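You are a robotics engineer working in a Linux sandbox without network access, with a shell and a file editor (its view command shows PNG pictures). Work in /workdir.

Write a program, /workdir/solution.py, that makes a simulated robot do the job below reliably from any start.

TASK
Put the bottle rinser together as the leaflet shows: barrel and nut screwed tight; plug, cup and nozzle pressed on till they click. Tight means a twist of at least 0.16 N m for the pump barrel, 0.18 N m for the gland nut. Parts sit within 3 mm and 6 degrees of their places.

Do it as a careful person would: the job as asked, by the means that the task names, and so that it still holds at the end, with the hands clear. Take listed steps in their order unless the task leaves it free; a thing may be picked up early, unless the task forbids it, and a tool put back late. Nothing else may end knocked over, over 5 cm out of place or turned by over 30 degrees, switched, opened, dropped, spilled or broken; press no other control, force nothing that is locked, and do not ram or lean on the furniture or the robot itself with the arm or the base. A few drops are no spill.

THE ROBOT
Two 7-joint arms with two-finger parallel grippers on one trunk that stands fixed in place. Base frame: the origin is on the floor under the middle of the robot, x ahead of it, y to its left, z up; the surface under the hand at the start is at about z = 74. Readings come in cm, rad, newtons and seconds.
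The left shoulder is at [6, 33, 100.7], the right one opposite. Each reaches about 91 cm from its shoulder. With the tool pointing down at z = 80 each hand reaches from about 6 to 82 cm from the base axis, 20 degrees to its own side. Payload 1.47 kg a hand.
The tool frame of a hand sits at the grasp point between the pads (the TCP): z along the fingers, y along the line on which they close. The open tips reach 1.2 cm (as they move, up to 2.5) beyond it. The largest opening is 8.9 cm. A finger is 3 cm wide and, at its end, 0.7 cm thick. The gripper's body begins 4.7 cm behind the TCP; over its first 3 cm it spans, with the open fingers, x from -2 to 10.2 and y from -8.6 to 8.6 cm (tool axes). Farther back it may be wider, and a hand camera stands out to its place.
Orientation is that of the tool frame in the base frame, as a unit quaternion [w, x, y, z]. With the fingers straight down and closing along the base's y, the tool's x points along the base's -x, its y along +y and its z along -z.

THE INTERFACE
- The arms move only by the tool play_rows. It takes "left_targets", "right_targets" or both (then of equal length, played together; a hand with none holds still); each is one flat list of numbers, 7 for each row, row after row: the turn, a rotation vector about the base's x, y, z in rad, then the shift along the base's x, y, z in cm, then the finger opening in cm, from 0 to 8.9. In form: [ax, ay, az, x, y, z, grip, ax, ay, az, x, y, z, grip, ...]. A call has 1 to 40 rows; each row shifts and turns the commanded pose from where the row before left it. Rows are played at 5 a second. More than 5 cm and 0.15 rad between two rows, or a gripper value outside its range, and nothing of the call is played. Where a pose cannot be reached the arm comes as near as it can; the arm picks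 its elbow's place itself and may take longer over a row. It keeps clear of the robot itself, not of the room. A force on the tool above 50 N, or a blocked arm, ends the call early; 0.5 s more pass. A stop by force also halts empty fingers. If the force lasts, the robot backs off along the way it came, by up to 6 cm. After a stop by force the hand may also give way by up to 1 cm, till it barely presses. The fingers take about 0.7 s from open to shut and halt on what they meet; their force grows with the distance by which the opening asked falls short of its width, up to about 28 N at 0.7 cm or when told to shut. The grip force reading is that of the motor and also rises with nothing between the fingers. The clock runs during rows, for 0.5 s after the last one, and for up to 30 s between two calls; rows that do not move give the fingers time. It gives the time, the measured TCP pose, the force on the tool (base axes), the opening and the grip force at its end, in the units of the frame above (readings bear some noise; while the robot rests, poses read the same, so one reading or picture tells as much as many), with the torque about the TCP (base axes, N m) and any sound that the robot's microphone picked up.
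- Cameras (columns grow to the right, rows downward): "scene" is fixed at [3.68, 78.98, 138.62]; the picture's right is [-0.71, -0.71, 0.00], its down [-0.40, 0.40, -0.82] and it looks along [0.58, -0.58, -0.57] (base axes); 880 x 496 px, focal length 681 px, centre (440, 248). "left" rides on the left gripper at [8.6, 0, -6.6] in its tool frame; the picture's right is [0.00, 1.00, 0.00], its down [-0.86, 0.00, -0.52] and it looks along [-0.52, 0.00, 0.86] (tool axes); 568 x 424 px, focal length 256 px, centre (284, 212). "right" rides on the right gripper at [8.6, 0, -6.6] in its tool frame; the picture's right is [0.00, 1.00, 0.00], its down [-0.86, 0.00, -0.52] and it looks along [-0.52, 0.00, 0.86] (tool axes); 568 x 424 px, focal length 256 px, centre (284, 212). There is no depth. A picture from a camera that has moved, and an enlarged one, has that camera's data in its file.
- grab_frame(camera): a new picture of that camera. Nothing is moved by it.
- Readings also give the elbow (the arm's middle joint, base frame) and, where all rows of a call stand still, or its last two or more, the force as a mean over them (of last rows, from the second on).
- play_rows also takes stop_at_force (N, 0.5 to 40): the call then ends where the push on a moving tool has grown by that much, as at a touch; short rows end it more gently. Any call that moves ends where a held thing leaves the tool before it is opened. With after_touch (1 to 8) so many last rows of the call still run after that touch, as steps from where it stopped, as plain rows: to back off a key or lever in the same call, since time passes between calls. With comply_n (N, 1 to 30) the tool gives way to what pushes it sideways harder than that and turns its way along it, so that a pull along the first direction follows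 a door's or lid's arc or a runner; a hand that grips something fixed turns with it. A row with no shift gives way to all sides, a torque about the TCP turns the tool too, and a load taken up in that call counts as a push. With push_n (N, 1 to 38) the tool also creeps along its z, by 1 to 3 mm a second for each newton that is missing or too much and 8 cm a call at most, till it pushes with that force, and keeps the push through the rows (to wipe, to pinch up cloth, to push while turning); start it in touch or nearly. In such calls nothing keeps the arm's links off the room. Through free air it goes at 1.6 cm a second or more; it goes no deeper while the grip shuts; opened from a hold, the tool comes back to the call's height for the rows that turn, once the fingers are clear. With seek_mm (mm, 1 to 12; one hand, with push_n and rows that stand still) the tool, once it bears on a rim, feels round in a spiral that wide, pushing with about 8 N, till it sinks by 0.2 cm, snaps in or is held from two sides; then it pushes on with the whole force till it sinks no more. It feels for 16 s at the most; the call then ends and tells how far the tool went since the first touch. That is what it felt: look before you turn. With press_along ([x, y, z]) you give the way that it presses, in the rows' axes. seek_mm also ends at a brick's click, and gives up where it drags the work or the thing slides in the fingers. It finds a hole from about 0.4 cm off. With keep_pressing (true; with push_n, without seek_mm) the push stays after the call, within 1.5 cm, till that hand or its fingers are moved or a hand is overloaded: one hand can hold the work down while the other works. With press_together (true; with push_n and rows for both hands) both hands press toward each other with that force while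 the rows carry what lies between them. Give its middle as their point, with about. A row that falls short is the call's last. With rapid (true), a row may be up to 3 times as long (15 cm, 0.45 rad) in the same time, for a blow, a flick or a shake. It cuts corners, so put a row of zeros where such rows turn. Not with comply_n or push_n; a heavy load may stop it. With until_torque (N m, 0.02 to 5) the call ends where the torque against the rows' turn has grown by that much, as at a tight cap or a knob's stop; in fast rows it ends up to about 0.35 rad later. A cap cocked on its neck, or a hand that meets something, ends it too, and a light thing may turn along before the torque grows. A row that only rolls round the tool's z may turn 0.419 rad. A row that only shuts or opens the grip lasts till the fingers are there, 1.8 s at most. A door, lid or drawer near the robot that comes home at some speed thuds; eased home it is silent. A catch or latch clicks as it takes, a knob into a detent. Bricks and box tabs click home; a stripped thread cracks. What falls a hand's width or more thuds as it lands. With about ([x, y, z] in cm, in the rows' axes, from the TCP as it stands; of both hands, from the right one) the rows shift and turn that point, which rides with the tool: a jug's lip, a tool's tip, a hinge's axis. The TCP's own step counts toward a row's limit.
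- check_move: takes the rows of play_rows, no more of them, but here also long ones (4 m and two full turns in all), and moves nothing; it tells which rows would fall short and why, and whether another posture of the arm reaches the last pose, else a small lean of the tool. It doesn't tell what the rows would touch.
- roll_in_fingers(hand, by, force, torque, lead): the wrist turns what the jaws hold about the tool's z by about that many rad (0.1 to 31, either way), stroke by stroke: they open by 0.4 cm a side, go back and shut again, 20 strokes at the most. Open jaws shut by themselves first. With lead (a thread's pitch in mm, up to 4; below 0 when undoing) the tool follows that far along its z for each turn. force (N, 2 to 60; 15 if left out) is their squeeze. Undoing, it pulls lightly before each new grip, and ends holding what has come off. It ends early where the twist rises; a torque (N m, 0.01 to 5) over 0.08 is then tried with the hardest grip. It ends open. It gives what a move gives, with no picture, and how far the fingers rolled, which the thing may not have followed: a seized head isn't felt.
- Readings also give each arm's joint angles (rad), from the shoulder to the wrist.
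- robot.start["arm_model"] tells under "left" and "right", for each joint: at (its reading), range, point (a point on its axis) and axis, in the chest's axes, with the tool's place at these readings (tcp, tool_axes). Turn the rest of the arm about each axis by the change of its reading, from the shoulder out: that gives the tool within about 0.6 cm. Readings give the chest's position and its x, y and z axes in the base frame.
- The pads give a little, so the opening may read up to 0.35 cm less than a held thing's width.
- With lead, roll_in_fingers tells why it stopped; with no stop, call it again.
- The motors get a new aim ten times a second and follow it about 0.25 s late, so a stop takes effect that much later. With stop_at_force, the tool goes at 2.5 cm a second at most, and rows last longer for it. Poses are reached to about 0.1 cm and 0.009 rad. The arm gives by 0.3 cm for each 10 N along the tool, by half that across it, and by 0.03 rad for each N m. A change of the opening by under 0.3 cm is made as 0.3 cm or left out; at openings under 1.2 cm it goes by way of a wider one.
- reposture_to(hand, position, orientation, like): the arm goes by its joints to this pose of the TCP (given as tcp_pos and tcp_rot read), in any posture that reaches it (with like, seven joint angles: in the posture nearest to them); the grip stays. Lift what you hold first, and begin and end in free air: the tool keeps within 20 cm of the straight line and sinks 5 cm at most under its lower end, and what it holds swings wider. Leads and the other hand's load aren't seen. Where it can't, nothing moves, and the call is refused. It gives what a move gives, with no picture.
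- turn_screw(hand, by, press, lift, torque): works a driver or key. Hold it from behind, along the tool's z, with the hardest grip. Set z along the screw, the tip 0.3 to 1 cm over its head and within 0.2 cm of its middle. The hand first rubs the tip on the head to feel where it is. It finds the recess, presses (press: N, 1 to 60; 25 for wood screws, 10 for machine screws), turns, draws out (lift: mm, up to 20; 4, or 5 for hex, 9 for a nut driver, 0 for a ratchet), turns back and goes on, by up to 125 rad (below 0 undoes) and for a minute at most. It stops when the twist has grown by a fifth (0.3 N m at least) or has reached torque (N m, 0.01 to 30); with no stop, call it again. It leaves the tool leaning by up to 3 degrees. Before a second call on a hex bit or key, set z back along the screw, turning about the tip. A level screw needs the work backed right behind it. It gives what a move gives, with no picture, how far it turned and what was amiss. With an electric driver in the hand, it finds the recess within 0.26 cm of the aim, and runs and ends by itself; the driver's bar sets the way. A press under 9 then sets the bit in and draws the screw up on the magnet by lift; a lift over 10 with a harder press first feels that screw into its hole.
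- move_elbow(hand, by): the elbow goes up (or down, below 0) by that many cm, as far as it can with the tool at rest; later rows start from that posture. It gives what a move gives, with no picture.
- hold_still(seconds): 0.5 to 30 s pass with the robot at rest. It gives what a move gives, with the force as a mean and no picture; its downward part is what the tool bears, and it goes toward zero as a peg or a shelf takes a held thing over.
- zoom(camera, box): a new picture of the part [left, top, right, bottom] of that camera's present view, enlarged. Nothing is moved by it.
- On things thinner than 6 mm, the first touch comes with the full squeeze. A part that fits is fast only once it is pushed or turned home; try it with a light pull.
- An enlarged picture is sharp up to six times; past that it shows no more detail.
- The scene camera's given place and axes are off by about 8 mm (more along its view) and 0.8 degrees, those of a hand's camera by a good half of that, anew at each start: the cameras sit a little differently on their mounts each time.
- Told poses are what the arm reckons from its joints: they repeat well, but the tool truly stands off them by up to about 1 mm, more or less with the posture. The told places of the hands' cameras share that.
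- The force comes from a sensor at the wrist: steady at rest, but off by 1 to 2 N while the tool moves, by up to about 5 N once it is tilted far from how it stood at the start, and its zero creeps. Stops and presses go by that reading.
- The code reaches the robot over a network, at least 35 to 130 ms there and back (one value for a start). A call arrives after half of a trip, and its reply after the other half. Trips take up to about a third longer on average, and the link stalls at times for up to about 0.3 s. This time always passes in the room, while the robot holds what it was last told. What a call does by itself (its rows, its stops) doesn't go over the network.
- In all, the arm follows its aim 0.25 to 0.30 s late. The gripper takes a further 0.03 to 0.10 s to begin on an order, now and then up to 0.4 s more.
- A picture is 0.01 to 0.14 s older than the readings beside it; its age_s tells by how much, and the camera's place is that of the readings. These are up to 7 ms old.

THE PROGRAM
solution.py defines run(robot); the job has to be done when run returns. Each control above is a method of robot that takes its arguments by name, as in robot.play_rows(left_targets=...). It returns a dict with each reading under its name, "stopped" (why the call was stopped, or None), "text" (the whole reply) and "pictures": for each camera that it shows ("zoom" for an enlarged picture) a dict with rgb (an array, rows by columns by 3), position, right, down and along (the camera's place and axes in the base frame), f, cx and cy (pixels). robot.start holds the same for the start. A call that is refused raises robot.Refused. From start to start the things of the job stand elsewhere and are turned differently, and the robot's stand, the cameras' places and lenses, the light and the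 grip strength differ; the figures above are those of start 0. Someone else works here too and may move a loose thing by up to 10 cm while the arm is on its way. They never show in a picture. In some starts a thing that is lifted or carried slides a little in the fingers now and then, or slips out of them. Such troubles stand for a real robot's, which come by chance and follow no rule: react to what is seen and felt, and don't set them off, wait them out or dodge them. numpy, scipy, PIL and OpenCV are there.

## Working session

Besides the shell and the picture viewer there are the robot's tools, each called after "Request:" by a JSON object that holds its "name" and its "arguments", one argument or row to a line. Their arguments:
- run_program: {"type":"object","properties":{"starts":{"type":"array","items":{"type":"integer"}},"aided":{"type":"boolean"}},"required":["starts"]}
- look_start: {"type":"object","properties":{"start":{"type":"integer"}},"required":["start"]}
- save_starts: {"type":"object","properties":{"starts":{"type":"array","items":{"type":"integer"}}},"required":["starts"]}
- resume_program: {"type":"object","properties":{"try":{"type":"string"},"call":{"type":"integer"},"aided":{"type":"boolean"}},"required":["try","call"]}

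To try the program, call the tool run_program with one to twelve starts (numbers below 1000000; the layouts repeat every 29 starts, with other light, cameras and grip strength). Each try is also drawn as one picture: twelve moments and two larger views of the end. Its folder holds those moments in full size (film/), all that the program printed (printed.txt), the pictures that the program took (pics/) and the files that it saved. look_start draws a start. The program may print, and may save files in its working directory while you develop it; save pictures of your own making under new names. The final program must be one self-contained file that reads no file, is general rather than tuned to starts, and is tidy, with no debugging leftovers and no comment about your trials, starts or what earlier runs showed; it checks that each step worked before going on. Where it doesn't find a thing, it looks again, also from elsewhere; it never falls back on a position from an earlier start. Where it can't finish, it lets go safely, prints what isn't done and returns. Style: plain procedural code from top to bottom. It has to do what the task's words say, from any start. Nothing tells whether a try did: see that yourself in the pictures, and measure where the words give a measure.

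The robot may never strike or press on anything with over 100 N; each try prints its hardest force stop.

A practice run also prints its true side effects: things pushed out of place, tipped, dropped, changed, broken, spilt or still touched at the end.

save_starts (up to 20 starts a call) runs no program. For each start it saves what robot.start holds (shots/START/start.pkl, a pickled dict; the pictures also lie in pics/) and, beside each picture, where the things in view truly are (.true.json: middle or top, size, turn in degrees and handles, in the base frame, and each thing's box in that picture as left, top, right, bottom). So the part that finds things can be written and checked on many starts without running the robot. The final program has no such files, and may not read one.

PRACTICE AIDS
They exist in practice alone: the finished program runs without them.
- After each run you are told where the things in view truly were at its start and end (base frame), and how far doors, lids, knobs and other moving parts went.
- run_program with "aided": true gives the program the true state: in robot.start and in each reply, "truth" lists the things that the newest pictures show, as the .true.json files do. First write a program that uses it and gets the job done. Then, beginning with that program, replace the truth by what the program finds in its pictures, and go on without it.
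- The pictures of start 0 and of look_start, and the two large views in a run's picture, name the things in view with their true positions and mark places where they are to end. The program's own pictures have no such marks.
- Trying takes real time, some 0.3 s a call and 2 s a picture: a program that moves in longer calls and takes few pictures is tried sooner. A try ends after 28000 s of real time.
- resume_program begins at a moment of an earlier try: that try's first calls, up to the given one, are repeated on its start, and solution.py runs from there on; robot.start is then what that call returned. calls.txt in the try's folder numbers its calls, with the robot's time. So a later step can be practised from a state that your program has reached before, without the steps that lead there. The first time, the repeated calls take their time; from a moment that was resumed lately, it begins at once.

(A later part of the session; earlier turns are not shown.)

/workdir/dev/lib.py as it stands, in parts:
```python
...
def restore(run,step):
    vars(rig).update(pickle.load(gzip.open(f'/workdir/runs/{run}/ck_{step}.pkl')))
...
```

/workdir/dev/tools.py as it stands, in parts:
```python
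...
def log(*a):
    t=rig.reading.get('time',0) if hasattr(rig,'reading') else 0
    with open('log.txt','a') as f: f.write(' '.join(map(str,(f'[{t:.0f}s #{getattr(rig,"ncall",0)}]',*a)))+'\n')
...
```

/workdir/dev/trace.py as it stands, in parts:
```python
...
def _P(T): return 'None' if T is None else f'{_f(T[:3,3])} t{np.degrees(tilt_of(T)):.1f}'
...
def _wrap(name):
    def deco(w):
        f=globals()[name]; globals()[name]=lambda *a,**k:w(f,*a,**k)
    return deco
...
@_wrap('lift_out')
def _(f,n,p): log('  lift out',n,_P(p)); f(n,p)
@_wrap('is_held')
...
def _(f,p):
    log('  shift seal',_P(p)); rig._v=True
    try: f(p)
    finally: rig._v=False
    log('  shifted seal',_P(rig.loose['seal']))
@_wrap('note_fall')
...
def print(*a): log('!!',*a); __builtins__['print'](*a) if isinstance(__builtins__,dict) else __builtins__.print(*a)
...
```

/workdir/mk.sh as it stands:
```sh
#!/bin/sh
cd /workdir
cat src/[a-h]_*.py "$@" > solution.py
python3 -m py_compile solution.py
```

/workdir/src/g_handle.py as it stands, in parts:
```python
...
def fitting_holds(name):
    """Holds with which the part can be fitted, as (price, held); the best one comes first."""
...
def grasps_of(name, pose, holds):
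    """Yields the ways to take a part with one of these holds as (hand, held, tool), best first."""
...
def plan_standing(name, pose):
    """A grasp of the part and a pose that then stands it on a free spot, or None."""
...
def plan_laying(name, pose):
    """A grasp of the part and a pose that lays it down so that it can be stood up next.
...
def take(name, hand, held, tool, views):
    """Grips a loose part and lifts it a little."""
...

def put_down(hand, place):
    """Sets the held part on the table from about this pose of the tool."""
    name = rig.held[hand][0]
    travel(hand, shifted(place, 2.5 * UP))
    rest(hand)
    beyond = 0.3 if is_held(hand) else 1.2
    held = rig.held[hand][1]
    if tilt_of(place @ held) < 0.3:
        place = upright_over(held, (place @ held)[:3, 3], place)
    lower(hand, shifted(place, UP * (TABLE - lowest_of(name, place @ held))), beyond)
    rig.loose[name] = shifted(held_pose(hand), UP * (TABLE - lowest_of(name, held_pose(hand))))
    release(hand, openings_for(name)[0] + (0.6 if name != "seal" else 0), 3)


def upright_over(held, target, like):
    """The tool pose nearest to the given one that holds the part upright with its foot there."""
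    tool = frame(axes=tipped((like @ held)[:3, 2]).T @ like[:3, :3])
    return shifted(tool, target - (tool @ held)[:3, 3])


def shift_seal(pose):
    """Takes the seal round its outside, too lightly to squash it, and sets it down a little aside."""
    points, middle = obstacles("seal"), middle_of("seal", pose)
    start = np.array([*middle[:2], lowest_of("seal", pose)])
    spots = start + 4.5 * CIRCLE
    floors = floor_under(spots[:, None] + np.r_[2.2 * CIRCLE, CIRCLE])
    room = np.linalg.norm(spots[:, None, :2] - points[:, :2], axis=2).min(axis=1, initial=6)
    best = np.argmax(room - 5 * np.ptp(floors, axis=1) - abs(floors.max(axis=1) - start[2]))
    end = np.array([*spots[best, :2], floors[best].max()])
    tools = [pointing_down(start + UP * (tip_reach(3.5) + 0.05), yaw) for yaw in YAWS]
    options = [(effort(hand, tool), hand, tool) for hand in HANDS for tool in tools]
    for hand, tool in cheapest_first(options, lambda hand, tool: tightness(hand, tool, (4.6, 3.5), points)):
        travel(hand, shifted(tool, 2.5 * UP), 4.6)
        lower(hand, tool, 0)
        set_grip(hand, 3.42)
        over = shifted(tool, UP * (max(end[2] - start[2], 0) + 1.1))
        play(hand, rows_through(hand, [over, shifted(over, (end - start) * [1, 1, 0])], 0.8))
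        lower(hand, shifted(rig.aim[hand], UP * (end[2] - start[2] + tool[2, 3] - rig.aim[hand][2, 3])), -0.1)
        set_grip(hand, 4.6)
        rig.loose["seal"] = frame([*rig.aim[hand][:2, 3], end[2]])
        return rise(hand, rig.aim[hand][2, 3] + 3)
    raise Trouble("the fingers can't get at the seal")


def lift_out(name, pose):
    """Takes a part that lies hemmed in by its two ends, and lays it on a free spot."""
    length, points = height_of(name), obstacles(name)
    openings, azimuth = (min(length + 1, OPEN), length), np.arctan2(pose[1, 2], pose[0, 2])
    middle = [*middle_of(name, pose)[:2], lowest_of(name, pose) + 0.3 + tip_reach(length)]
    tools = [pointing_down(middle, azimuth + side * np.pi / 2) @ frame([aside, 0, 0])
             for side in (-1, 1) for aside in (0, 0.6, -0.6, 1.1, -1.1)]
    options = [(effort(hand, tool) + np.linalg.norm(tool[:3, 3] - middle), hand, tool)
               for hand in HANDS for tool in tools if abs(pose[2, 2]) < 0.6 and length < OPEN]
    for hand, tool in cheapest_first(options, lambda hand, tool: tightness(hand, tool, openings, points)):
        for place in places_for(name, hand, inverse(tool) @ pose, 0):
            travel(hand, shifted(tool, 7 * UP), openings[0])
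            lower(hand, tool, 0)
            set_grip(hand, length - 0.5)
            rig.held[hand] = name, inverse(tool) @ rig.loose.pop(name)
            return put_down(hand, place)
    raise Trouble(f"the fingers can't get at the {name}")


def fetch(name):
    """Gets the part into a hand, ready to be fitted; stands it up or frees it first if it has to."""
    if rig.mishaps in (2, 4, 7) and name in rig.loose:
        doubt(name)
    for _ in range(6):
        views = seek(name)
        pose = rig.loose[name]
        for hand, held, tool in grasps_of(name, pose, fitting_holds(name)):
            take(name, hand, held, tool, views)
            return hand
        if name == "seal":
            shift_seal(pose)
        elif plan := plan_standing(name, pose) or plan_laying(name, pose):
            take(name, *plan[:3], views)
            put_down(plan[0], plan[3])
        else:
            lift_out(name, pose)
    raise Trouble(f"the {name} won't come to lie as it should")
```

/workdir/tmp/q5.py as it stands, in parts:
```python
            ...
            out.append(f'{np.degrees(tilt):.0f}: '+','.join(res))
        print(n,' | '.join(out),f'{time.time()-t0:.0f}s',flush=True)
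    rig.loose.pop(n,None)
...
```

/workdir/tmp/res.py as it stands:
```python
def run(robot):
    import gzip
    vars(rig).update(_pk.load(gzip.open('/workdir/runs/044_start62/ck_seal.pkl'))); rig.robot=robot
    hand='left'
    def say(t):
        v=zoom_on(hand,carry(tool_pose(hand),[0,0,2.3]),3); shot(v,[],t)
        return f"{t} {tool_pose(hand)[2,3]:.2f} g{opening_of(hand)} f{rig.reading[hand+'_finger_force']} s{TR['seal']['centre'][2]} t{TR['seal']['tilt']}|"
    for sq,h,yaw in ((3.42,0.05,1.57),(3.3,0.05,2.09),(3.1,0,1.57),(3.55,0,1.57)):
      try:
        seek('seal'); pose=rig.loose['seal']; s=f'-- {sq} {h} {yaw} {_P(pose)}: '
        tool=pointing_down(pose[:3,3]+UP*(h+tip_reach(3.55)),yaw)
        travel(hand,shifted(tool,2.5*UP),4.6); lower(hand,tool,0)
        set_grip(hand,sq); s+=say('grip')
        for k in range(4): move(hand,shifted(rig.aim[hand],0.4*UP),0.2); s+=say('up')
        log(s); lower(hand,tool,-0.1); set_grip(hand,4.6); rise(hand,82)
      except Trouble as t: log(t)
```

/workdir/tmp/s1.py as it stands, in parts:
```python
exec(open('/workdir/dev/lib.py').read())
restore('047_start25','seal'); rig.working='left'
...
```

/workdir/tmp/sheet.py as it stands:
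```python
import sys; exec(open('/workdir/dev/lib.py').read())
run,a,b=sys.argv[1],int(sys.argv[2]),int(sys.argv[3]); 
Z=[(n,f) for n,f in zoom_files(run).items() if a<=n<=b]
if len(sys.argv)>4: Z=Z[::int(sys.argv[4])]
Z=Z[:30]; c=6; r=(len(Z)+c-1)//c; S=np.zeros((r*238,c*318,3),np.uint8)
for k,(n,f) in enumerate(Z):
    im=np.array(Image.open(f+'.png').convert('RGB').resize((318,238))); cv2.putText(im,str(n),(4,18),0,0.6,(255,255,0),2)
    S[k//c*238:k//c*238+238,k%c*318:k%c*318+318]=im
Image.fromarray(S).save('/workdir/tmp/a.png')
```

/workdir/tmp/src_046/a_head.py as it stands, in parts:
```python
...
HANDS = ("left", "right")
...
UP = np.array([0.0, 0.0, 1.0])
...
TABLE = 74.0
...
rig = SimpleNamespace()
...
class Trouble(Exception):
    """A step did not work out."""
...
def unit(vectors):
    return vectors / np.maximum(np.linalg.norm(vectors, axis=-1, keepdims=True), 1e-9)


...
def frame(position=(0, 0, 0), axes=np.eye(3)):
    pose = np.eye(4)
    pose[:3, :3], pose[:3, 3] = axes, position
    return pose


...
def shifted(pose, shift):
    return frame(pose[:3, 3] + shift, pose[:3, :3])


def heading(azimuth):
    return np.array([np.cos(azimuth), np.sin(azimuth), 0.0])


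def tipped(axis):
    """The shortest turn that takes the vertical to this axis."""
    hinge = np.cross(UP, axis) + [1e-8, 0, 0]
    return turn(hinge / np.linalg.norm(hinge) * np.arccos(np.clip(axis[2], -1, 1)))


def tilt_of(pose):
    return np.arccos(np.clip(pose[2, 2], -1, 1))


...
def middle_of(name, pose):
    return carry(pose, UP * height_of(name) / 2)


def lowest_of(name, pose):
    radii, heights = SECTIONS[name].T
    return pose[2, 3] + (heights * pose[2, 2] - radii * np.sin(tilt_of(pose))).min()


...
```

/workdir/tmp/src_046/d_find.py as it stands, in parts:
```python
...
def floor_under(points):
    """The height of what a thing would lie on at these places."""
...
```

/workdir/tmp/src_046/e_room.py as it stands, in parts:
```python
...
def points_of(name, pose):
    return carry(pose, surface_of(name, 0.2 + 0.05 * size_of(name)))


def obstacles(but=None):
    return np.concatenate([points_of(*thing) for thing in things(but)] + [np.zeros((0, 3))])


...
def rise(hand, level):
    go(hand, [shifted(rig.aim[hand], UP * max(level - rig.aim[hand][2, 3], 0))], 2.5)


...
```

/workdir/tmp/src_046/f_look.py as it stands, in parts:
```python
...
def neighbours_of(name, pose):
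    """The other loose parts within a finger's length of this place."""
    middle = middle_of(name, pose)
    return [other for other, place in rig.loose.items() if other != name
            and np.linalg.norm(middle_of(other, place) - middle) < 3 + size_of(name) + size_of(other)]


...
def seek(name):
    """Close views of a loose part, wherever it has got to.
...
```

```bash
cd /workdir && cat dev/ed.py && python3 - <<'E'
p='src/g_handle.py'; s=open(p).read()
a=s.index('def shift_seal(pose):')
head,tail=s[:a],s[a:]
tail=tail.replace('''        rig.loose["seal"] = frame([*rig.aim[hand][:2, 3], end[2]])
        return rise(hand, rig.aim[hand][2, 3] + 3)
    raise Trouble("the fingers can't get at the seal")
''','''        rig.loose["seal"] = frame([*rig.aim[hand][:2, 3], end[2]])
        rise(hand, rig.aim[hand][2, 3] + 3)
        return True
    return False
''')
tail=tail.replace('''            return put_down(hand, place)
    raise Trouble(f"the fingers can't get at the {name}")
''','''            put_down(hand, place)
            return True
    return False


def move_part(name, views):
    """Gets a loose part to a better place or pose; tells whether the fingers could get at it."""
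    pose = rig.loose[name]
    if name == "seal":
        return shift_seal(pose)
    plan = plan_standing(name, pose) or plan_laying(name, pose)
    if plan is None:
        return lift_out(name, pose)
    take(name, *plan[:3], views)
    put_down(plan[0], plan[3])
    return True


def make_room(name):
    """Moves the nearest neighbour of a hemmed-in part away; tells whether one could be moved."""
    middle = middle_of(name, rig.loose[name])
    gaps = {other: np.linalg.norm(points_of(other, rig.loose[other]) - middle, axis=1).min()
            for other in neighbours_of(name, rig.loose[name])}
    return any(move_part(other, seek(other)) for other in sorted(gaps, key=gaps.get))
''')
old=tail[tail.index('        pose = rig.loose[name]\n        for hand, held, tool in grasps_of(name, pose, fitting_holds(name)):'):tail.index('    raise Trouble(f"the {name} won\'t come to lie')]
tail=tail.replace(old,'''        for hand, held, tool in grasps_of(name, rig.loose[name], fitting_holds(name)):
            take(name, hand, held, tool, views)
            return hand
        if not (move_part(name, views) or make_room(name)):
            raise Trouble(f"the fingers can't get at the {name}")
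''')
open(p,'w').write(head+tail)
E
diff tmp/src_046/g_handle.py src/g_handle.py; sed -n 1,225p src/h_job.py; sed -n 266,312p src/h_job.py
```

```text
import glob
def sub(k,a,b,n=1):
    f,=glob.glob(f'/workdir/src/{k}_*.py'); s=open(f).read(); assert a in s,(f,a); open(f,'w').write(s.replace(a,b) if n==0 else s.replace(a,b,n))
def func(k,name,new):
    f,=glob.glob(f'/workdir/src/{k}_*.py'); s=open(f).read(); a=s.index(f'def {name}('); b=s.find('\n\n\n',a); b=len(s)-1 if b<0 else b
    new=new.strip('\n'); open(f,'w').write(s[:a]+new+s[b:] if new else s[:a]+s[b+3:])
296,297c296,298
<         return rise(hand, rig.aim[hand][2, 3] + 3)
<     raise Trouble("the fingers can't get at the seal")
---
>         rise(hand, rig.aim[hand][2, 3] + 3)
>         return True
>     return False
315,316c316,339
<             return put_down(hand, place)
<     raise Trouble(f"the fingers can't get at the {name}")
---
>             put_down(hand, place)
>             return True
>     return False
> 
> 
> def move_part(name, views):
>     """Gets a loose part to a better place or pose; tells whether the fingers could get at it."""
>     pose = rig.loose[name]
>     if name == "seal":
>         return shift_seal(pose)
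>     plan = plan_standing(name, pose) or plan_laying(name, pose)
>     if plan is None:
>         return lift_out(name, pose)
>     take(name, *plan[:3], views)
>     put_down(plan[0], plan[3])
>     return True
> 
> 
> def make_room(name):
>     """Moves the nearest neighbour of a hemmed-in part away; tells whether one could be moved."""
>     middle = middle_of(name, rig.loose[name])
>     gaps = {other: np.linalg.norm(points_of(other, rig.loose[other]) - middle, axis=1).min()
>             for other in neighbours_of(name, rig.loose[name])}
>     return any(move_part(other, seek(other)) for other in sorted(gaps, key=gaps.get))
325,326c348
<         pose = rig.loose[name]
<         for hand, held, tool in grasps_of(name, pose, fitting_holds(name)):
---
>         for hand, held, tool in grasps_of(name, rig.loose[name], fitting_holds(name)):
329,335c351,352
<         if name == "seal":
<             shift_seal(pose)
<         elif plan := plan_standing(name, pose) or plan_laying(name, pose):
<             take(name, *plan[:3], views)
<             put_down(plan[0], plan[3])
<         else:
<             lift_out(name, pose)
---
>         if not (move_part(name, views) or make_room(name)):
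>             raise Trouble(f"the fingers can't get at the {name}")


# ---------------------------------------------------------------- fitting a part

# What guides each part in, then heights of the part's foot over the table: just above the guide,
# how far it is lowered, below which it has entered, and where it ends up.
SEATS = {"strainer": ("bowl", 1.65, 0.6, 1.02, 0.8), "plug": ("drain", 2.0, 0.9, 1.88, 0.85),
         "seal": ("bowl", 3.6, 3.2, 3.5, 1.35), "barrel": ("bowl", 3.55, 2.5, 3.05, 1.87),
         "ball": ("barrel", 10.0, 9.2, 9.75, 2.9), "spring": ("barrel", 9.7, 6.5, 8.8, 3.15),
         "plunger": ("barrel", 9.7, 7.6, 9.2, 7.68), "bush": ("plunger", 17.5, 8.8, 16.4, 8.76),
         "nut": ("bush", 10.3, 9.45, 9.65, 8.51), "grid": ("nut", 10.0, 5.2, 5.8, 5.45),
         "cup": ("plunger", 17.5, 12.2, 16.4, 12.45), "nozzle": ("plunger", 17.5, 16.2, 17.33, 16.15)}
SCREWED, LEAD, THREAD = ("barrel", "nut"), 0.3, 0.85
ASIDES = [0.075 * np.sqrt(k) * heading(np.pi + 2.4 * (k - 1))[:2] for k in range(11)]


def fitted_pose(name):
    return shifted(rig.bowl, rig.drain + 0.8 * UP if name == "drain" else rig.fitted[name])


def over_seat(name, height):
    return rig.bowl[:3, 3] + (rig.drain if name == "plug" else 0) + height * UP


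def stack_top():
    return max([3.2] + [shift[2] + height_of(name) for name, shift in rig.fitted.items() if name != "bowl"])


def align(hand, goal, point, within=0.03):
    """Brings a point of the tool exactly over its place; a hop each time frees the joints."""
    aim = goal
    for count in range(10):
        go(hand, [shifted(aim, 0.4 * UP), aim][count == 0:], 1.0)
        rest(hand)
        off = (carry(tool_pose(hand), point) - carry(goal, point)) * [1, 1, 0]
        if np.linalg.norm(off) < within + 0.003 * count:
            break
        aim = shifted(rig.aim[hand], (aim - rig.aim[hand])[:3, 3] - 0.4 * off)


def fitting_pose(hand, name):
    """A good pose of the tool with the held part over its seat."""
    held, options, joints = rig.held[hand][1], [], joints_of(hand)
    yaws = [(0, yaw) for yaw in YAWS]
    if name == "plug":
        azimuth = np.arctan2(rig.drain[1], rig.drain[0])
        yaws = [(3 * abs(off) + 0.4 * flip, azimuth + off + flip * np.pi)
                for off in (0, -0.12, 0.12, -0.24, 0.24) for flip in (0, 1)]
    for price, yaw in yaws:
        tool = upright_over(held, over_seat(name, SEATS[name][1]), pointing_down((0, 0, 0), yaw))
        options.append((price + effort(hand, tool), tool))

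    def turning(tool):
        posture = posture_for(hand, tool)
        return None if posture is None else 0.05 * abs(posture[6] - joints[6])

    for tool, in cheapest_first(options, turning):
        return tool
    raise Trouble(f"the {hand} hand can't reach the seat of the {name}")


def see_guide(hand, name):
    """The middle of what guides the held part into its seat."""
    guide = SEATS[name][0]
    pose, others = fitted_pose(guide), things(guide) + [(name, held_pose(hand))]
    if guide == "bowl":
        return pose[:3, 3]
    view = zoom_on(hand, pose[:3, 3] + UP * (height_of(guide) - 0.3), 1.2 + min(radius_of(guide), 2))
    ahead = unit((pose - view.camera)[:3, 3] * [1, 1, 0])
    starts = [(0, (0.2, 0.1, 0.05, 0.03))] + [(k / 10, (0.05, 0.03)) for k in range(-2, 3)]
    fits = [fit(guide, shifted(pose, off * ahead), [view], reaches, (0.2, 0.2) + (1e-4,) * 4, others=others)
            for off, reaches in starts]
    scores = [agreement(guide, seen, view, others) for seen in fits]
    return np.array([*(fits[np.argmax(scores)] if max(scores) > 0.3 else pose)[:2, 3], TABLE])


def hover(hand, name):
    """Holds the part over the rinser and looks at both."""
    tool = fitting_pose(hand, name)
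    for _ in range(3):
        before = rig.bowl
        travel(hand, upright_over(rig.held[hand][1], over_seat(name, stack_top() + 5), tool))
        rest(hand)
        see_held(hand)
        if name != "grid":
            see_bowl(hand)
        if np.linalg.norm(rig.bowl - before) < 1.5:
            break


def has_caught(hand, name):
    """Whether a part that seems to stand too high is on its thread, so that the bowl rises with it."""
    down = rig.aim[hand]
    go(hand, [shifted(down, UP)], 0.4)
    rest(hand)
    view, others = close_up(hand, "bowl", rig.bowl, 0), things("bowl") + [(name, held_pose(hand))]
    poses = [fit("bowl", shifted(rig.bowl, lift * UP), [view], (0.3, 0.15, 0.07), UPRIGHT, others=others)
             for lift in (0, 1)]
    caught = max(poses, key=lambda pose: agreement("bowl", pose, view, others))[2, 3] > TABLE + 0.5
    if caught:
        lower(hand, down, 0.2)
    return caught


def enter(hand, name, aside):
    """Lowers the held part into its seat, this far aside in the tool's axes; tells if it went in."""
    _, entry, bottom, entered, _ = SEATS[name]
    hover(hand, name)
    held = rig.held[hand][1]
    goal = upright_over(held, see_guide(hand, name) + entry * UP, rig.aim[hand])
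    goal = shifted(goal, unit(goal[:3, :2].T * [1, 1, 0]).T @ aside)
    go(hand, [shifted(goal, UP * (rig.aim[hand] - goal)[2, 3])])
    if not move(hand, goal, 0.5, stop_at_force=4)["stopped"]:
        align(hand, goal, held[:3, 3])
        move(hand, shifted(rig.aim[hand], UP * (bottom - entry)), 0.25 if entry - bottom < 3 else 0.4,
             stop_at_force=3)
    rest(hand)
    return held_pose(hand)[2, 3] < TABLE + entered or name in SCREWED and has_caught(hand, name)


def put_on(name, pressed=False):
    """Fetches the part and gets it into its seat; gives the hand, which still holds it."""
    hand, presses = fetch(name), 0
    for aside in ASIDES[:3 if name == "cup" else None]:
        if enter(hand, name, aside):
            presses += 1
            if not pressed or press(hand, name) or name == "cup" or presses > 2:
                return hand
    raise Trouble(f"the {name} won't go in")


def count_as_fitted(name):
    height = SEATS[name][4] + (THREAD if name in SCREWED else 0)
    rig.fitted[name] = over_seat(name, height) - rig.bowl[:3, 3]


def leave(hand):
    """Lets go of a part that is in its seat."""
    name = rig.held[hand][0]
    count_as_fitted(name)
    release(hand, 2.7 if name == "plug" else openings_for(name)[0], 2)


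def unfit(name, why):
    """Counts the part as loose again, so that it is looked for and fitted anew."""
    rig.loose[name] = fitted_pose(name)
    del rig.fitted[name]
    raise Trouble(why)


def inspect(name, guesses):
    """Looks at a fitted part from two sides; gives its pose against the bowl, if it is there."""
    hand, tools = two_looks(name, shifted(rig.bowl, guesses[0][:3, 3]), 14 + 1.4 * size_of(name))
    views, of_bowl = [], []
    for tool in tools:
        look_from(hand, tool)
        of_bowl.append(see_bowl(hand))
        views.append(close_up(hand, name, shifted(rig.bowl, guesses[0][:3, 3]), 1.5))
    bowl = fit("bowl", rig.bowl, of_bowl, (0.1, 0.05), UPRIGHT, others=things("bowl"))
    rig.bowl, others = frame([*bowl[:2, 3], TABLE]), things(name)
    reaches, slack = (0.25, 0.12, 0.06, 0.04), (0.3, 0.3, 0.4, 0.1, 0.1, 1e-4)
    poses = [fit(name, bowl @ guess, views, reaches, slack, others=others) for guess in guesses]
    upright = fit(name, bowl @ guesses[0], views, reaches[:3], slack[:3] + (1e-4,) * 3, others=others)
    poses += [fit(name, start, views, reaches[2:], slack, others=others)
              for start in (upright, bowl @ guesses[0])]
    scores = [np.mean([agreement(name, pose, view, others) for view in views]) for pose in poses]
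    return inverse(bowl) @ poses[np.argmax(scores)] if max(scores) > 0.3 else None


def seat_guesses(name, *heights):
    return [frame(over_seat(name, height) - rig.bowl[:3, 3]) for height in (SEATS[name][4], *heights)]


def is_seated(name, pose):
    """Whether a pose against the bowl is the part's seat; if so, it is noted."""
    if pose is None:
        return False
    off = pose[:3, 3] - seat_guesses(name)[0][:3, 3]
    leeway = 0.45 if name in rig.clicked else 0.24
    if np.linalg.norm(off[:2]) > leeway or abs(off[2]) > 0.22 or tilt_of(pose) > 0.075:
        return False
    rig.fitted[name] = pose[:3, 3]
    return True


def lay_in(name):
    """A part that only has to be laid or slid in."""
    if name not in rig.fitted:
        leave(put_on(name))
    if not is_seated(name, inspect(name, seat_guesses(name, SEATS[name][4] + 0.55))):
        unfit(name, f"the {name} doesn't sit right")


def point_fingers(opening, tips, yaws):
    """Brings the working hand's finger tips just over a place; gives the hand and its pose there."""
    hand = rig.working or "right"
    for yaw in yaws:
        tool = pointing_down(tips + UP * tip_reach(opening), yaw)
        if posture_for(hand, tool) is not None:
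            travel(hand, shifted(tool, UP * 1.5), opening)
            align(hand, rig.aim[hand], [0, 0, 2.5], 0.06)
            return hand, tool
    raise Trouble(f"the {hand} hand can't reach into the bowl")


def lay_in_seal(name):
    """The seal is dropped over the boss; if it hangs askew, its high side is brushed down.

    Once it is all round the boss, the barrel takes it down the rest of the way.
    """
    if name not in rig.fitted:
        leave(put_on(name))
    askew = [frame(height * UP - 0.11 * way, tipped(rise * UP - 0.55 * way))
             for way in CIRCLE[::3] for height, rise in ((2.69, 0.81), (2.3, 1.4))]
    for count in range(4):
        pose = inspect(name, seat_guesses(name) + askew)
        if pose is None or np.linalg.norm(pose[:2, 3]) > 0.8:
            break
        if is_seated(name, pose) or count == 3 or points_of(name, pose)[:, 2].max() < 3.3:
            return
        high = -unit(pose[:3, 2] * [1, 1, 0])
        azimuth = np.arctan2(high[1], high[0])
        hand, tool = point_fingers(0, over_seat(name, 3.33) - 2 * high, (azimuth, azimuth + np.pi))
        move(hand, tool, 0.5, stop_at_force=3)
        move(hand, shifted(tool, 1.8 * high), 0.3, stop_at_force=3)
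# ---------------------------------------------------------------- pressing and screwing

def downward(hand):
    """The way to press; it leans a little, as the arm gives under the load."""
    return (-UP - 0.2 * unit((rig.bowl[:3, 3] - shoulder_of(hand)) * [1, 1, 0])).tolist()


def press(hand, name):
    """Pushes down harder and harder and then eases off; tells whether the part clicked."""
    idle, clicks = rest(hand)[2], rig.clicks
    for force in (12, 17, 22, 27):
        if rig.clicks == clicks:
            play(hand, still_rows(hand, 5), push_n=force, press_along=downward(hand))
    if rig.clicks > clicks:
        rig.clicked.add(name)
    for _ in range(12):
        load = rest(hand)[2] - idle
        if load < 2.5:
            break
        move(hand, shifted(rig.aim[hand], UP * max(0.03 * load, 0.3)))
    return name in rig.clicked


def press_on(name):
    """A part that has to click; if it didn't in the grip, the finger tips press on its top."""
    if name not in rig.fitted:
        leave(put_on(name, pressed=True))
    for _ in range(3):
        pose = inspect(name, seat_guesses(name, SEATS[name][4] + 0.65))
        if name in rig.clicked and is_seated(name, pose):
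            return
        if pose is None or tilt_of(pose) > 0.2:
            break
        if np.linalg.norm((pose - seat_guesses(name)[0])[:2, 3]) > 0.35:
            break
        rig.fitted[name] = pose[:3, 3]
        azimuth = np.arctan2(rig.drain[1], rig.drain[0])
        hand, tool = point_fingers(4.4 if name == "cup" else 0,
                                   carry(rig.bowl @ pose, height_of(name) * UP), (azimuth, azimuth + np.pi))
        move(hand, shifted(tool, -0.4 * UP), 0.3, stop_at_force=3)
        if not press(hand, name) and is_seated(name, pose):
            rig.clicked.add(name)
    if name in rig.clicked:
        raise Trouble(f"the {name} clicked but isn't seen in its seat")
    unfit(name, f"the {name} did not click in")
```

```bash
cd /workdir && python3 tmp/sheet.py 056_start104 880 1060
```

```text
(no output)
```

View /workdir/tmp/a.png

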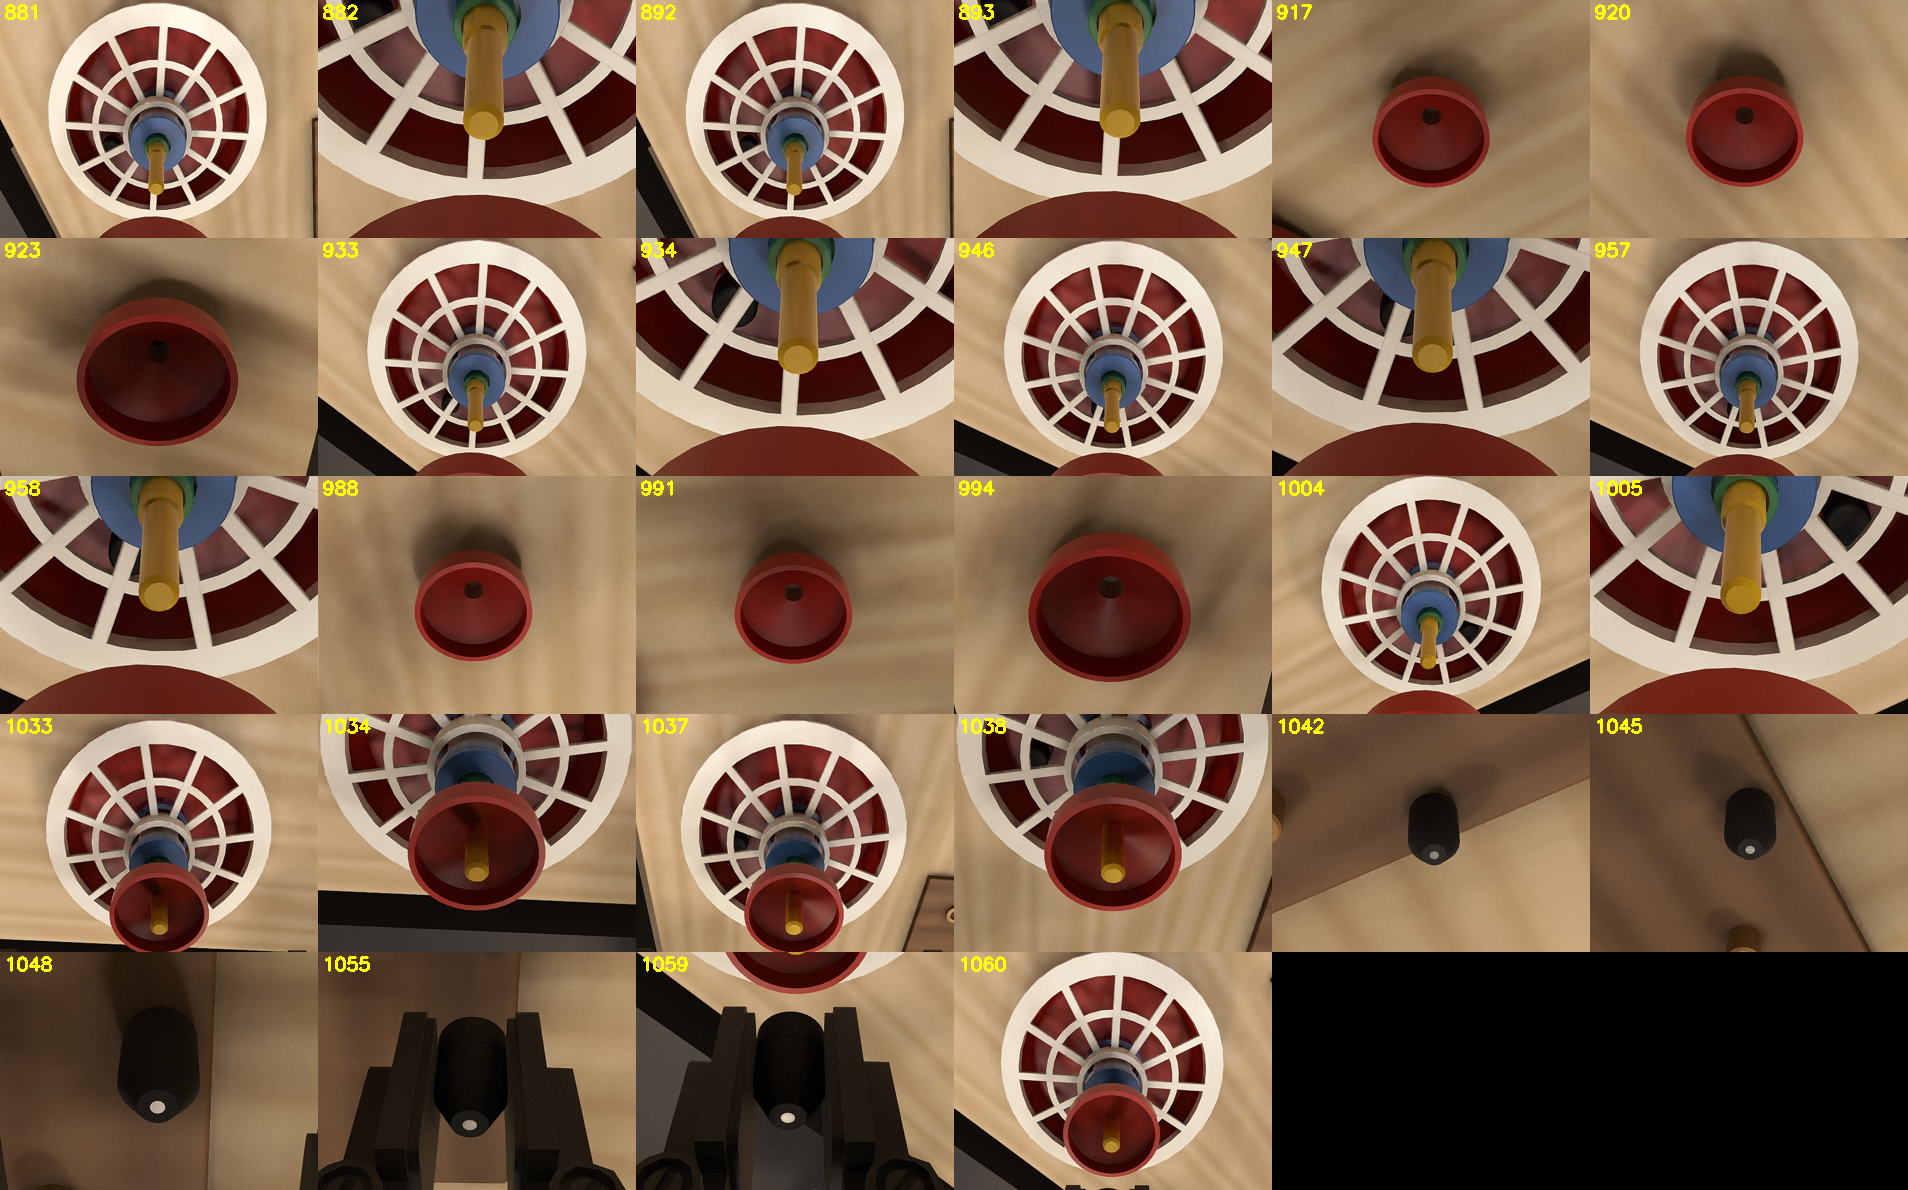

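```bash
cd /workdir && python3 - <<'E'
p='dev/trace.py'; s=open(p).read()
s=s.replace("def _(f,n,p): log('  lift out',n,_P(p)); f(n,p)","def _(f,n,p): r=f(n,p); log('  lift out',n,_P(p),r); return r")
s=s.replace("""    log('  shift seal',_P(p)); rig._v=True
    try: f(p)
    finally: rig._v=False
    log('  shifted seal',_P(rig.loose['seal']))""","""    log('  shift seal',_P(p)); r=f(p); log('  shifted seal',r,_P(rig.loose['seal'])); return r
@_wrap('make_room')
def _(f,n): log('  make room',n,neighbours_of(n,rig.loose[n])); return f(n)""")
open(p,'w').write(s)
E
echo "UNTIL='plunger'" > tmp/res.py; ./mk.sh dev/tools.py dev/trace.py tmp/res.py && echo built; cat lg.sh
```

```text
built
#!/bin/sh
for d in /workdir/runs/$1; do echo "#### $d"; sed 's/   */  /g' $d/log.txt | grep -E "${2:-.}" | cut -c1-${3:-220}; done
```

Request:
{"name": "run_program", "arguments": {
  "starts": [100],
  "aided": true
}}

```text
start 100: the program ran to its end; ended at 776 s after 513 calls; force stops 0; side effects: none; picture: runs/057_start100/film.png
truly, at the start (base frame, cm): rinser bowl middle [68.7, 8.0, 77.0], turned -4.0 degrees; strainer ring middle [50.5, 42.4, 75.9], turned -132.0 degrees; seal ring middle [49.7, 25.3, 75.2], turned -116.0 degrees; valve ball middle [55.4, -26.3, 75.7], turned -87.0 degrees; spring middle [54.2, -23.0, 77.2], turned -74.0 degrees; plunger middle [73.5, -19.0, 79.7], turned 90.0 degrees; guide bush middle [65.5, -13.5, 76.1], turned 20.0 degrees; drip grid middle [68.6, 40.3, 76.2], turned 104.0 degrees; drain plug middle [55.2, -10.8, 76.2], turned 71.0 degrees; pump barrel middle [67.8, -25.4, 78.7], turned 106.0 degrees; gland nut middle [65.5, -32.1, 75.6], turned 89.0 degrees; bottle cup middle [79.1, -32.8, 75.8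], turned -149.0 degrees; spray nozzle middle [59.9, -8.1, 76.3], turned -89.0 degrees; pump board middle [63.5, -19.0, 75.2], turned -90.0 degrees
truly, at the end (base frame, cm): rinser bowl middle [36.4, 0.9, 77.0], turned -58.0 degrees; strainer ring middle [36.5, 0.9, 76.0], turned 156.0 degrees; seal ring middle [36.5, 0.9, 75.6], turned -166.0 degrees; valve ball middle [36.3, 0.9, 77.5], turned 102.0 degrees; spring middle [36.3, 0.9, 79.4], turned -14.0 degrees; plunger middle [36.4, 1.0, 86.4], turned 139.0 degrees; guide bush middle [65.5, -13.5, 76.1], turned 20.0 degrees; drip grid middle [68.6, 40.3, 76.2], turned 104.0 degrees; drain plug middle [37.3, -4.4, 76.0], turned 157.0 degrees; pump barrel middle [36.4, 0.9, 79.7], turned 130.0 degrees; gland nut middle [65.5, -32.1, 75.6], turned 89.0 degrees; bottle cup middle [79.1, -32.8, 75.8], turned -149.0 degrees; spray nozzle middle [59.9, -8.1, 76.3], turned -89.0 degrees; muslin middle [35.0, -63.3, 75.9], its own corners [[25.5, -67.3, 74.1], [29.8, -60.0, 74.1], [40.3, -60.8, 74.1], [34.4, -70.4, 74.2]], 23% lying open; blue glass cloth middle [52.6, -65.7, 76.0], its own corners [[52.3, -66.0, 74.1], [57.0, -54.0, 75.8], [57.8, -58.5, 77.1], [42.7, -71.3, 74.1]], 22% lying open
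The rinser is together.
```

```bash
cd /workdir && grep -A60 "== drop_in ball" runs/057_start100/log.txt | grep -v posture | cut -c1-200 | head -45
```

```text
[610s #391] == drop_in ball cpu 38
[620s #398]   look spring [54.15 -22.95 75.00] t0.0 err[-0.05 0.05 0.05] tt0 scores [0.85 0.30]
[629s #404]   look ball [55.20 -26.20 75.00] t0.0 err[-0.20 0.10 0.00] tt0 scores [0.74 0.04 0.03]
[629s #404]   take ball right pitch -0.00 lean 0 roll 0 clear 0.15 [-1.00 0.00 2.75]
[642s #413]     held ball gap 1.41 27.2 moved [0.00 0.00 0.00] 0.0deg agree []
[647s #416]     held ball gap 1.41 27.8 moved [0.00 0.00 0.00] 0.0deg agree []
[647s #417]     hover ball bowl moved [-0.03 0.01] 0.62
[647s #418]     guide ball [-0.01 -0.02] [0.77 0.46 0.42 0.77 0.77 0.42]
[657s #425]        play_rows right {'stop_at_force': 3} [36.81 1.79 85.93] stopped in row 4 (right hand): touch; the commanded pose now lies on the row's line, as far along as the tool got
[658s #426]   enter ball [0. 0.] True [0.01 0.00 9.26] t0.3 F [-0.2 -0.4 -0.1]
[666s #432]   bore ball True
[666s #432] == drop_in spring cpu 39
[675s #438]   look spring [54.15 -22.93 75.00] t0.0 err[-0.05 0.07 0.05] tt0 scores [0.88]
[675s #438]   take spring right pitch -0.00 lean 0 roll 0 clear 0.60 [0.00 0.00 5.50]
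[687s #447]     held spring gap 2.17 11.1 moved [-0.00 -0.00 0.18] -0.0deg agree [0.45 0.34 0.39 0.45 0.55 0.47 0.47 0.45 0.42 0.46 0.41 0.41 0.43]
[693s #451]     held spring gap 2.17 10.9 moved [-0.00 0.00 0.00] 0.0deg agree [0.57 0.39 0.51 0.51 0.46 0.45 0.45 0.51 0.45 0.44 0.44 0.47]
[693s #452]     hover spring bowl moved [-0.00 0.01] 0.66
[693s #453]     guide spring [-0.00 -0.02] [0.79 0.49 0.79 0.79 0.55 0.42]
[703s #459]   enter spring [0. 0.] True [0.03 0.05 6.51] t0.2 F [-0.2 -0.0 -0.6]
[711s #465]   bore spring True
[711s #465] == lay_in plunger cpu 40
[720s #471]   look plunger [73.49 -18.93 75.00] t0.0 err[-0.01 0.07 0.04] tt0 scores [0.73 0.14]
[720s #471]   take plunger right pitch -0.00 lean 0 roll -0 clear 0.60 [0.00 0.00 8.68]
[735s #481]     held plunger gap 0.87 28.1 moved [-0.05 -0.02 -0.05] 0.0deg agree [0.68 0.43 0.66 0.66 0.44 0.40 0.42 0.42 0.36 0.34 0.33 0.37 0.36 0.36 0.33 0.29 0.28 0.37 0.30]
[742s #485]     held plunger gap 0.87 28.2 moved [-0.01 -0.01 -0.01] 0.0deg agree [0.62 0.39 0.43 0.42 0.39 0.38 0.38 0.36 0.34 0.29 0.25 0.24 0.24 0.23 0.24 0.23 0.31 0.29]
[742s #486]     hover plunger bowl moved [0.02 0.01] 0.67
[742s #487]     guide plunger [-0.00 -0.01] [0.79 0.47 0.77 0.79 0.61 0.45]
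[756s #498]        play_rows right {'stop_at_force': 3} [36.45 1.02 91.71] stopped in row 5 (right hand): touch; the commanded pose now lies on the row's line, as far along as the tool got
[757s #499]   enter plunger [0. 0.] True [0.01 0.04 9.16] t0.1 F [-0.5 -0.8 -0.5]
[770s #511]   inspect plunger [-0.03 -0.02 7.72] t0.2 [0.73 0.71] true [0.0 0.1 7.7]
[770s #511] == park right cpu 42
[776s #513] !! The rinser is together.
[776s #513] END cpu 42
```

```bash
cd /workdir && cat > tmp/res.py <<'E'
RESUME=('057_start100','ball'); UNTIL='plunger'
@_wrap('openings_for')
def _(f,n): w,s=f(n); return w+0.35*(n=='ball'),s
E
./mk.sh dev/tools.py dev/trace.py tmp/res.py && echo built
cat > tmp/s2.py <<'E'
exec(open('/workdir/dev/lib.py').read())
import time
seed=int(sys.argv[1]); rng=np.random.default_rng(seed)
order=['plug','barrel','ball','spring','plunger','bush','nut','cup','nozzle']
class Got(Exception): pass
moves=[]
def seek(n): return []
def take(name,hand,held,tool,views): rig.held[hand]=name,held; del rig.loose[name]; rig.working=hand
def put_down(hand,place):
    n,h=rig.held[hand]; rig.held[hand]=None; p=place@h
    if tilt_of(p)>1.7 or 0.3<tilt_of(p)<1.4: p=frame(p[:3,3],tipped(unit(p[:3,2]*[1,1,0])))
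    rig.loose[n]=shifted(p,UP*(TABLE-lowest_of(n,p))); moves.append(n)
def travel(hand,goal,*a): pass
def lower(*a): pass
def set_grip(*a): pass
room0=make_room
def make_room(n): moves.append('ROOM'); return room0(n)
def free(n,p):
    pts=points_of(n,p); fl=floor_under(pts)
    if np.ptp(fl)>0.05: return None
    p=shifted(p,UP*(fl.max()-lowest_of(n,p))); o=obstacles(n)
    if len(o) and np.linalg.norm(o[::2,None,:2]-pts[None,::5,:2],axis=2).min()<0.5: return None
    return p
for k in range(int(sys.argv[2])):
    restore('057_start100','plug'); rig.mishaps=0; rig.held=dict.fromkeys(HANDS)
    for n in order: rig.loose.pop(n,None)
    c=np.array([rng.uniform(54,66),rng.uniform(-28,-10)])
    for n in rng.permutation(order):
        for t in range(3000):
            tilt=np.pi/2*(n not in('ball','cup','nut','plunger') and rng.random()<0.25)
            p=free(n,frame([*(c+rng.normal(0,4+t/300,2)),75],tipped(heading(rng.uniform(0,6.3))*np.sin(tilt)+UP*np.cos(tilt))))
            if p is not None and 46<p[0,3]<76: rig.loose[n]=p; break
    out=[]; t0=time.time()
    for n in order:
        moves.clear()
        try: h=fetch(n); rig.held[h]=None
        except Trouble as e: moves.append('FAIL '+str(e)); rig.loose.pop(n,None)
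        if any(m!=n for m in moves): out.append(f'{n}:{moves}')
    print(seed,k,f'{time.time()-t0:.0f}s',*out,flush=True)
E
nproc; for s in 1 2 3; do timeout 500 python3 tmp/s2.py $s 8 > tmp/s2_$s.txt 2>&1 & done; wait; cat tmp/s2_?.txt
```

```text
built
2
1 0 2s
1 1 1s
1 2 1s
1 3 16s
1 4 5s
1 5 1s
1 6 3s
1 7 1s
2 0 2s
2 1 1s
2 2 1s
2 3 1s
2 4 2s
2 5 0s
2 6 0s
2 7 8s ball:['ROOM', np.str_('nozzle')]
3 0 1s
3 1 3s
3 2 1s
3 3 3s
3 4 0s
3 5 2s
3 6 1s
3 7 1s
```

Request:
{"name": "resume_program", "arguments": {
  "try": "057_start100",
  "call": 391,
  "aided": true
}}

```text
start 100: the program ran to its end; ended at 820 s after 155 calls; force stops 0; side effects: none; picture: runs/058_start100/film.png
truly, at the start (base frame, cm): rinser bowl middle [68.7, 8.0, 77.0], turned -4.0 degrees; strainer ring middle [50.5, 42.4, 75.9], turned -132.0 degrees; seal ring middle [49.7, 25.3, 75.2], turned -116.0 degrees; valve ball middle [55.4, -26.3, 75.7], turned -87.0 degrees; spring middle [54.2, -23.0, 77.2], turned -74.0 degrees; plunger middle [73.5, -19.0, 79.7], turned 90.0 degrees; guide bush middle [65.5, -13.5, 76.1], turned 20.0 degrees; drip grid middle [68.6, 40.3, 76.2], turned 104.0 degrees; drain plug middle [55.2, -10.8, 76.2], turned 71.0 degrees; pump barrel middle [67.8, -25.4, 78.7], turned 106.0 degrees; gland nut middle [65.5, -32.1, 75.6], turned 89.0 degrees; bottle cup middle [79.1, -32.8, 75.8], turned -149.0 degrees; spray nozzle middle [59.9, -8.1, 76.3], turned -89.0 degrees; pump board middle [63.5, -19.0, 75.2], turned -90.0 degrees
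truly, at the end (base frame, cm): rinser bowl middle [36.4, 0.9, 77.0], turned -58.0 degrees; strainer ring middle [36.5, 0.9, 76.0], turned 156.0 degrees; seal ring middle [36.5, 0.9, 75.6], turned -166.0 degrees; valve ball middle [36.5, 1.0, 77.5], turned -12.0 degrees; spring middle [36.5, 1.0, 79.4], turned -12.0 degrees; plunger middle [36.4, 1.0, 86.4], turned 139.0 degrees; guide bush middle [65.5, -13.5, 76.1], turned 20.0 degrees; drip grid middle [68.6, 40.3, 76.2], turned 104.0 degrees; drain plug middle [37.3, -4.4, 76.0], turned 157.0 degrees; pump barrel middle [36.4, 0.9, 79.7], turned 130.0 degrees; gland nut middle [65.5, -32.1, 75.6], turned 89.0 degrees; bottle cup middle [79.1, -32.8, 75.8], turned -149.0 degrees; spray nozzle middle [59.9, -8.1, 76.3], turned -89.0 degrees; pump board middle [63.5, -19.0, 75.2], turned -90.0 degrees
```

```bash
cd /workdir && grep -v posture runs/058_start100/log.txt | cut -c1-170 | head -32; for s in 4 5; do timeout 400 python3 tmp/s2.py $s 70 > tmp/s2_$s.txt 2>&1 & done; wait; cat tmp/s2_[45].txt | wc -l; grep ':' tmp/s2_[45].txt
```

```text
[610s #391] == drop_in ball cpu 1
[620s #398]   look spring [54.14 -22.94 75.00] t0.0 err[-0.06 0.06 0.05] tt0 scores [0.68 0.34]
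[629s #404]   look ball [55.20 -26.20 75.00] t0.0 err[-0.20 0.10 0.00] tt0 scores [0.74 0.04 0.04]
[629s #404]   take ball right pitch -0.00 lean 0 roll 0 clear 0.15 [-1.05 0.00 2.70]
[642s #413]     held ball gap 1.41 27.9 moved [0.00 0.00 0.00] 0.0deg agree []
[650s #417]     held ball gap 1.41 27.8 moved [0.00 0.00 0.00] 0.0deg agree []
[653s #419]        play_rows right {'stop_at_force': 2.5} [40.97 -19.76 76.50] stopped in row 6 (right hand): touch; the commanded pose now lies on the row's line, as far
[658s #423]   put down ball [40.02 -20.01 74.00] t0.2 low 74.00
[668s #430]   look spring [54.14 -22.92 75.00] t0.0 err[-0.06 0.08 0.05] tt0 scores [0.89]
[676s #436]   look ball [40.05 -19.90 74.00] t0.0 err[-0.15 -0.00 0.00] tt1 scores [0.64 0.04 0.04]
[676s #436]   take ball right pitch -0.00 lean 0 roll 0 clear 0.60 [0.00 0.00 2.75]
[689s #444]     held ball gap 1.41 27.6 moved [0.00 0.00 0.00] 0.0deg agree []
[694s #447]     held ball gap 1.41 27.2 moved [0.00 0.00 0.00] 0.0deg agree []
[694s #448]     hover ball bowl moved [-0.02 0.02] 0.64
[694s #449]     guide ball [-0.00 -0.02] [0.78 0.47 0.70 0.78 0.78 0.43]
[704s #456]        play_rows right {'stop_at_force': 3} [36.29 0.88 85.92] stopped in row 4 (right hand): touch; the commanded pose now lies on the row's line, as far alo
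[705s #457]   enter ball [0. 0.] True [-0.02 -0.00 9.22] t0.5 F [-0.3 -0.0 -0.1]
[713s #463]   bore ball True
[713s #463] == drop_in spring cpu 3
[723s #469]   look spring [54.14 -22.92 75.00] t0.0 err[-0.06 0.08 0.05] tt0 scores [0.91]
[723s #469]   take spring right pitch -0.00 lean 0 roll 0 clear 0.60 [0.00 0.00 5.50]
[734s #478]     held spring gap 2.17 10.9 moved [0.00 -0.00 0.18] 0.0deg agree [0.45 0.34 0.40 0.46 0.56 0.48 0.47 0.45 0.42 0.46 0.40 0.40 0.42]
[740s #482]     held spring gap 2.17 11.1 moved [0.00 -0.00 0.00] 0.0deg agree [0.61 0.41 0.55 0.53 0.52 0.48 0.48 0.50 0.55 0.49 0.46 0.47 0.48]
[740s #483]     hover spring bowl moved [-0.02 -0.03] 0.67
[740s #484]     guide spring [-0.00 -0.02] [0.80 0.48 0.80 0.80 0.56 0.43]
[758s #498]   enter spring [0. 0.] True [0.01 0.08 6.46] t0.2 F [-0.2 -0.1 -0.9]
[766s #504]   bore spring True
[766s #504] == lay_in plunger cpu 4
[775s #510]   look plunger [73.47 -18.92 75.00] t0.0 err[-0.02 0.08 0.04] tt0 scores [0.72]
[775s #510]   take plunger right pitch -0.00 lean 0 roll -0 clear 0.60 [0.00 0.00 8.68]
[788s #520]     held plunger gap 0.87 28.0 moved [-0.05 -0.00 -0.05] 0.0deg agree [0.71 0.46 0.65 0.65 0.44 0.40 0.43 0.43 0.38 0.35 0.34 0.34 0.39 0.39 0.37 0.31 0.30 0.
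[795s #524]     held plunger gap 0.87 28.5 moved [0.00 0.01 0.00] 0.0deg agree [0.71 0.46 0.47 0.47 0.43 0.42 0.42 0.40 0.35 0.31 0.30 0.26 0.26 0.26 0.26 0.25 0.34 0.33]
140
tmp/s2_4.txt:4 11 34s plug:['ROOM', np.str_('spring'), 'plug']
tmp/s2_4.txt:4 13 4s ball:['ROOM', np.str_('plunger')]
tmp/s2_4.txt:4 21 18s plug:['ROOM', np.str_('barrel'), 'plug', 'plug'] ball:['ROOM', np.str_('nut')]
tmp/s2_4.txt:4 23 23s ball:['ROOM', np.str_('nozzle')]
tmp/s2_4.txt:4 25 5s ball:['ROOM', np.str_('nut')]
tmp/s2_4.txt:4 29 13s ball:['ROOM', np.str_('nut'), 'ROOM', np.str_('bush')]
tmp/s2_4.txt:4 30 5s ball:['ROOM', np.str_('spring')]
tmp/s2_4.txt:4 37 8s plug:['ROOM', np.str_('plunger'), 'plug', 'plug'] ball:['ROOM', np.str_('bush')]
tmp/s2_4.txt:4 49 7s ball:['ROOM', np.str_('nozzle'), 'ROOM', np.str_('nut')]
tmp/s2_4.txt:4 54 4s plug:['ROOM', np.str_('barrel'), 'plug', 'plug']
tmp/s2_4.txt:4 64 3s ball:['ROOM', np.str_('spring')]
tmp/s2_4.txt:4 69 11s ball:['ROOM', np.str_('nut'), 'ROOM', np.str_('bush')]
tmp/s2_5.txt:5 1 6s ball:['ROOM', np.str_('nut')]
tmp/s2_5.txt:5 5 3s bush:['ROOM', np.str_('cup'), 'bush']
tmp/s2_5.txt:5 7 6s plug:['ROOM', np.str_('nozzle'), 'plug', 'plug'] ball:['ROOM', np.str_('spring')]
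tmp/s2_5.txt:5 9 12s ball:['ROOM', np.str_('bush'), 'ROOM', np.str_('spring'), 'ball']
tmp/s2_5.txt:5 36 4s ball:['ROOM', np.str_('nut')]
tmp/s2_5.txt:5 48 6s ball:['ROOM', np.str_('nozzle')]
tmp/s2_5.txt:5 53 5s ball:['ROOM', np.str_('bush')]
tmp/s2_5.txt:5 60 22s plug:['ROOM', np.str_('plunger'), 'plug']
tmp/s2_5.txt:5 67 5s barrel:['ROOM', np.str_('spring'), 'barrel']
```

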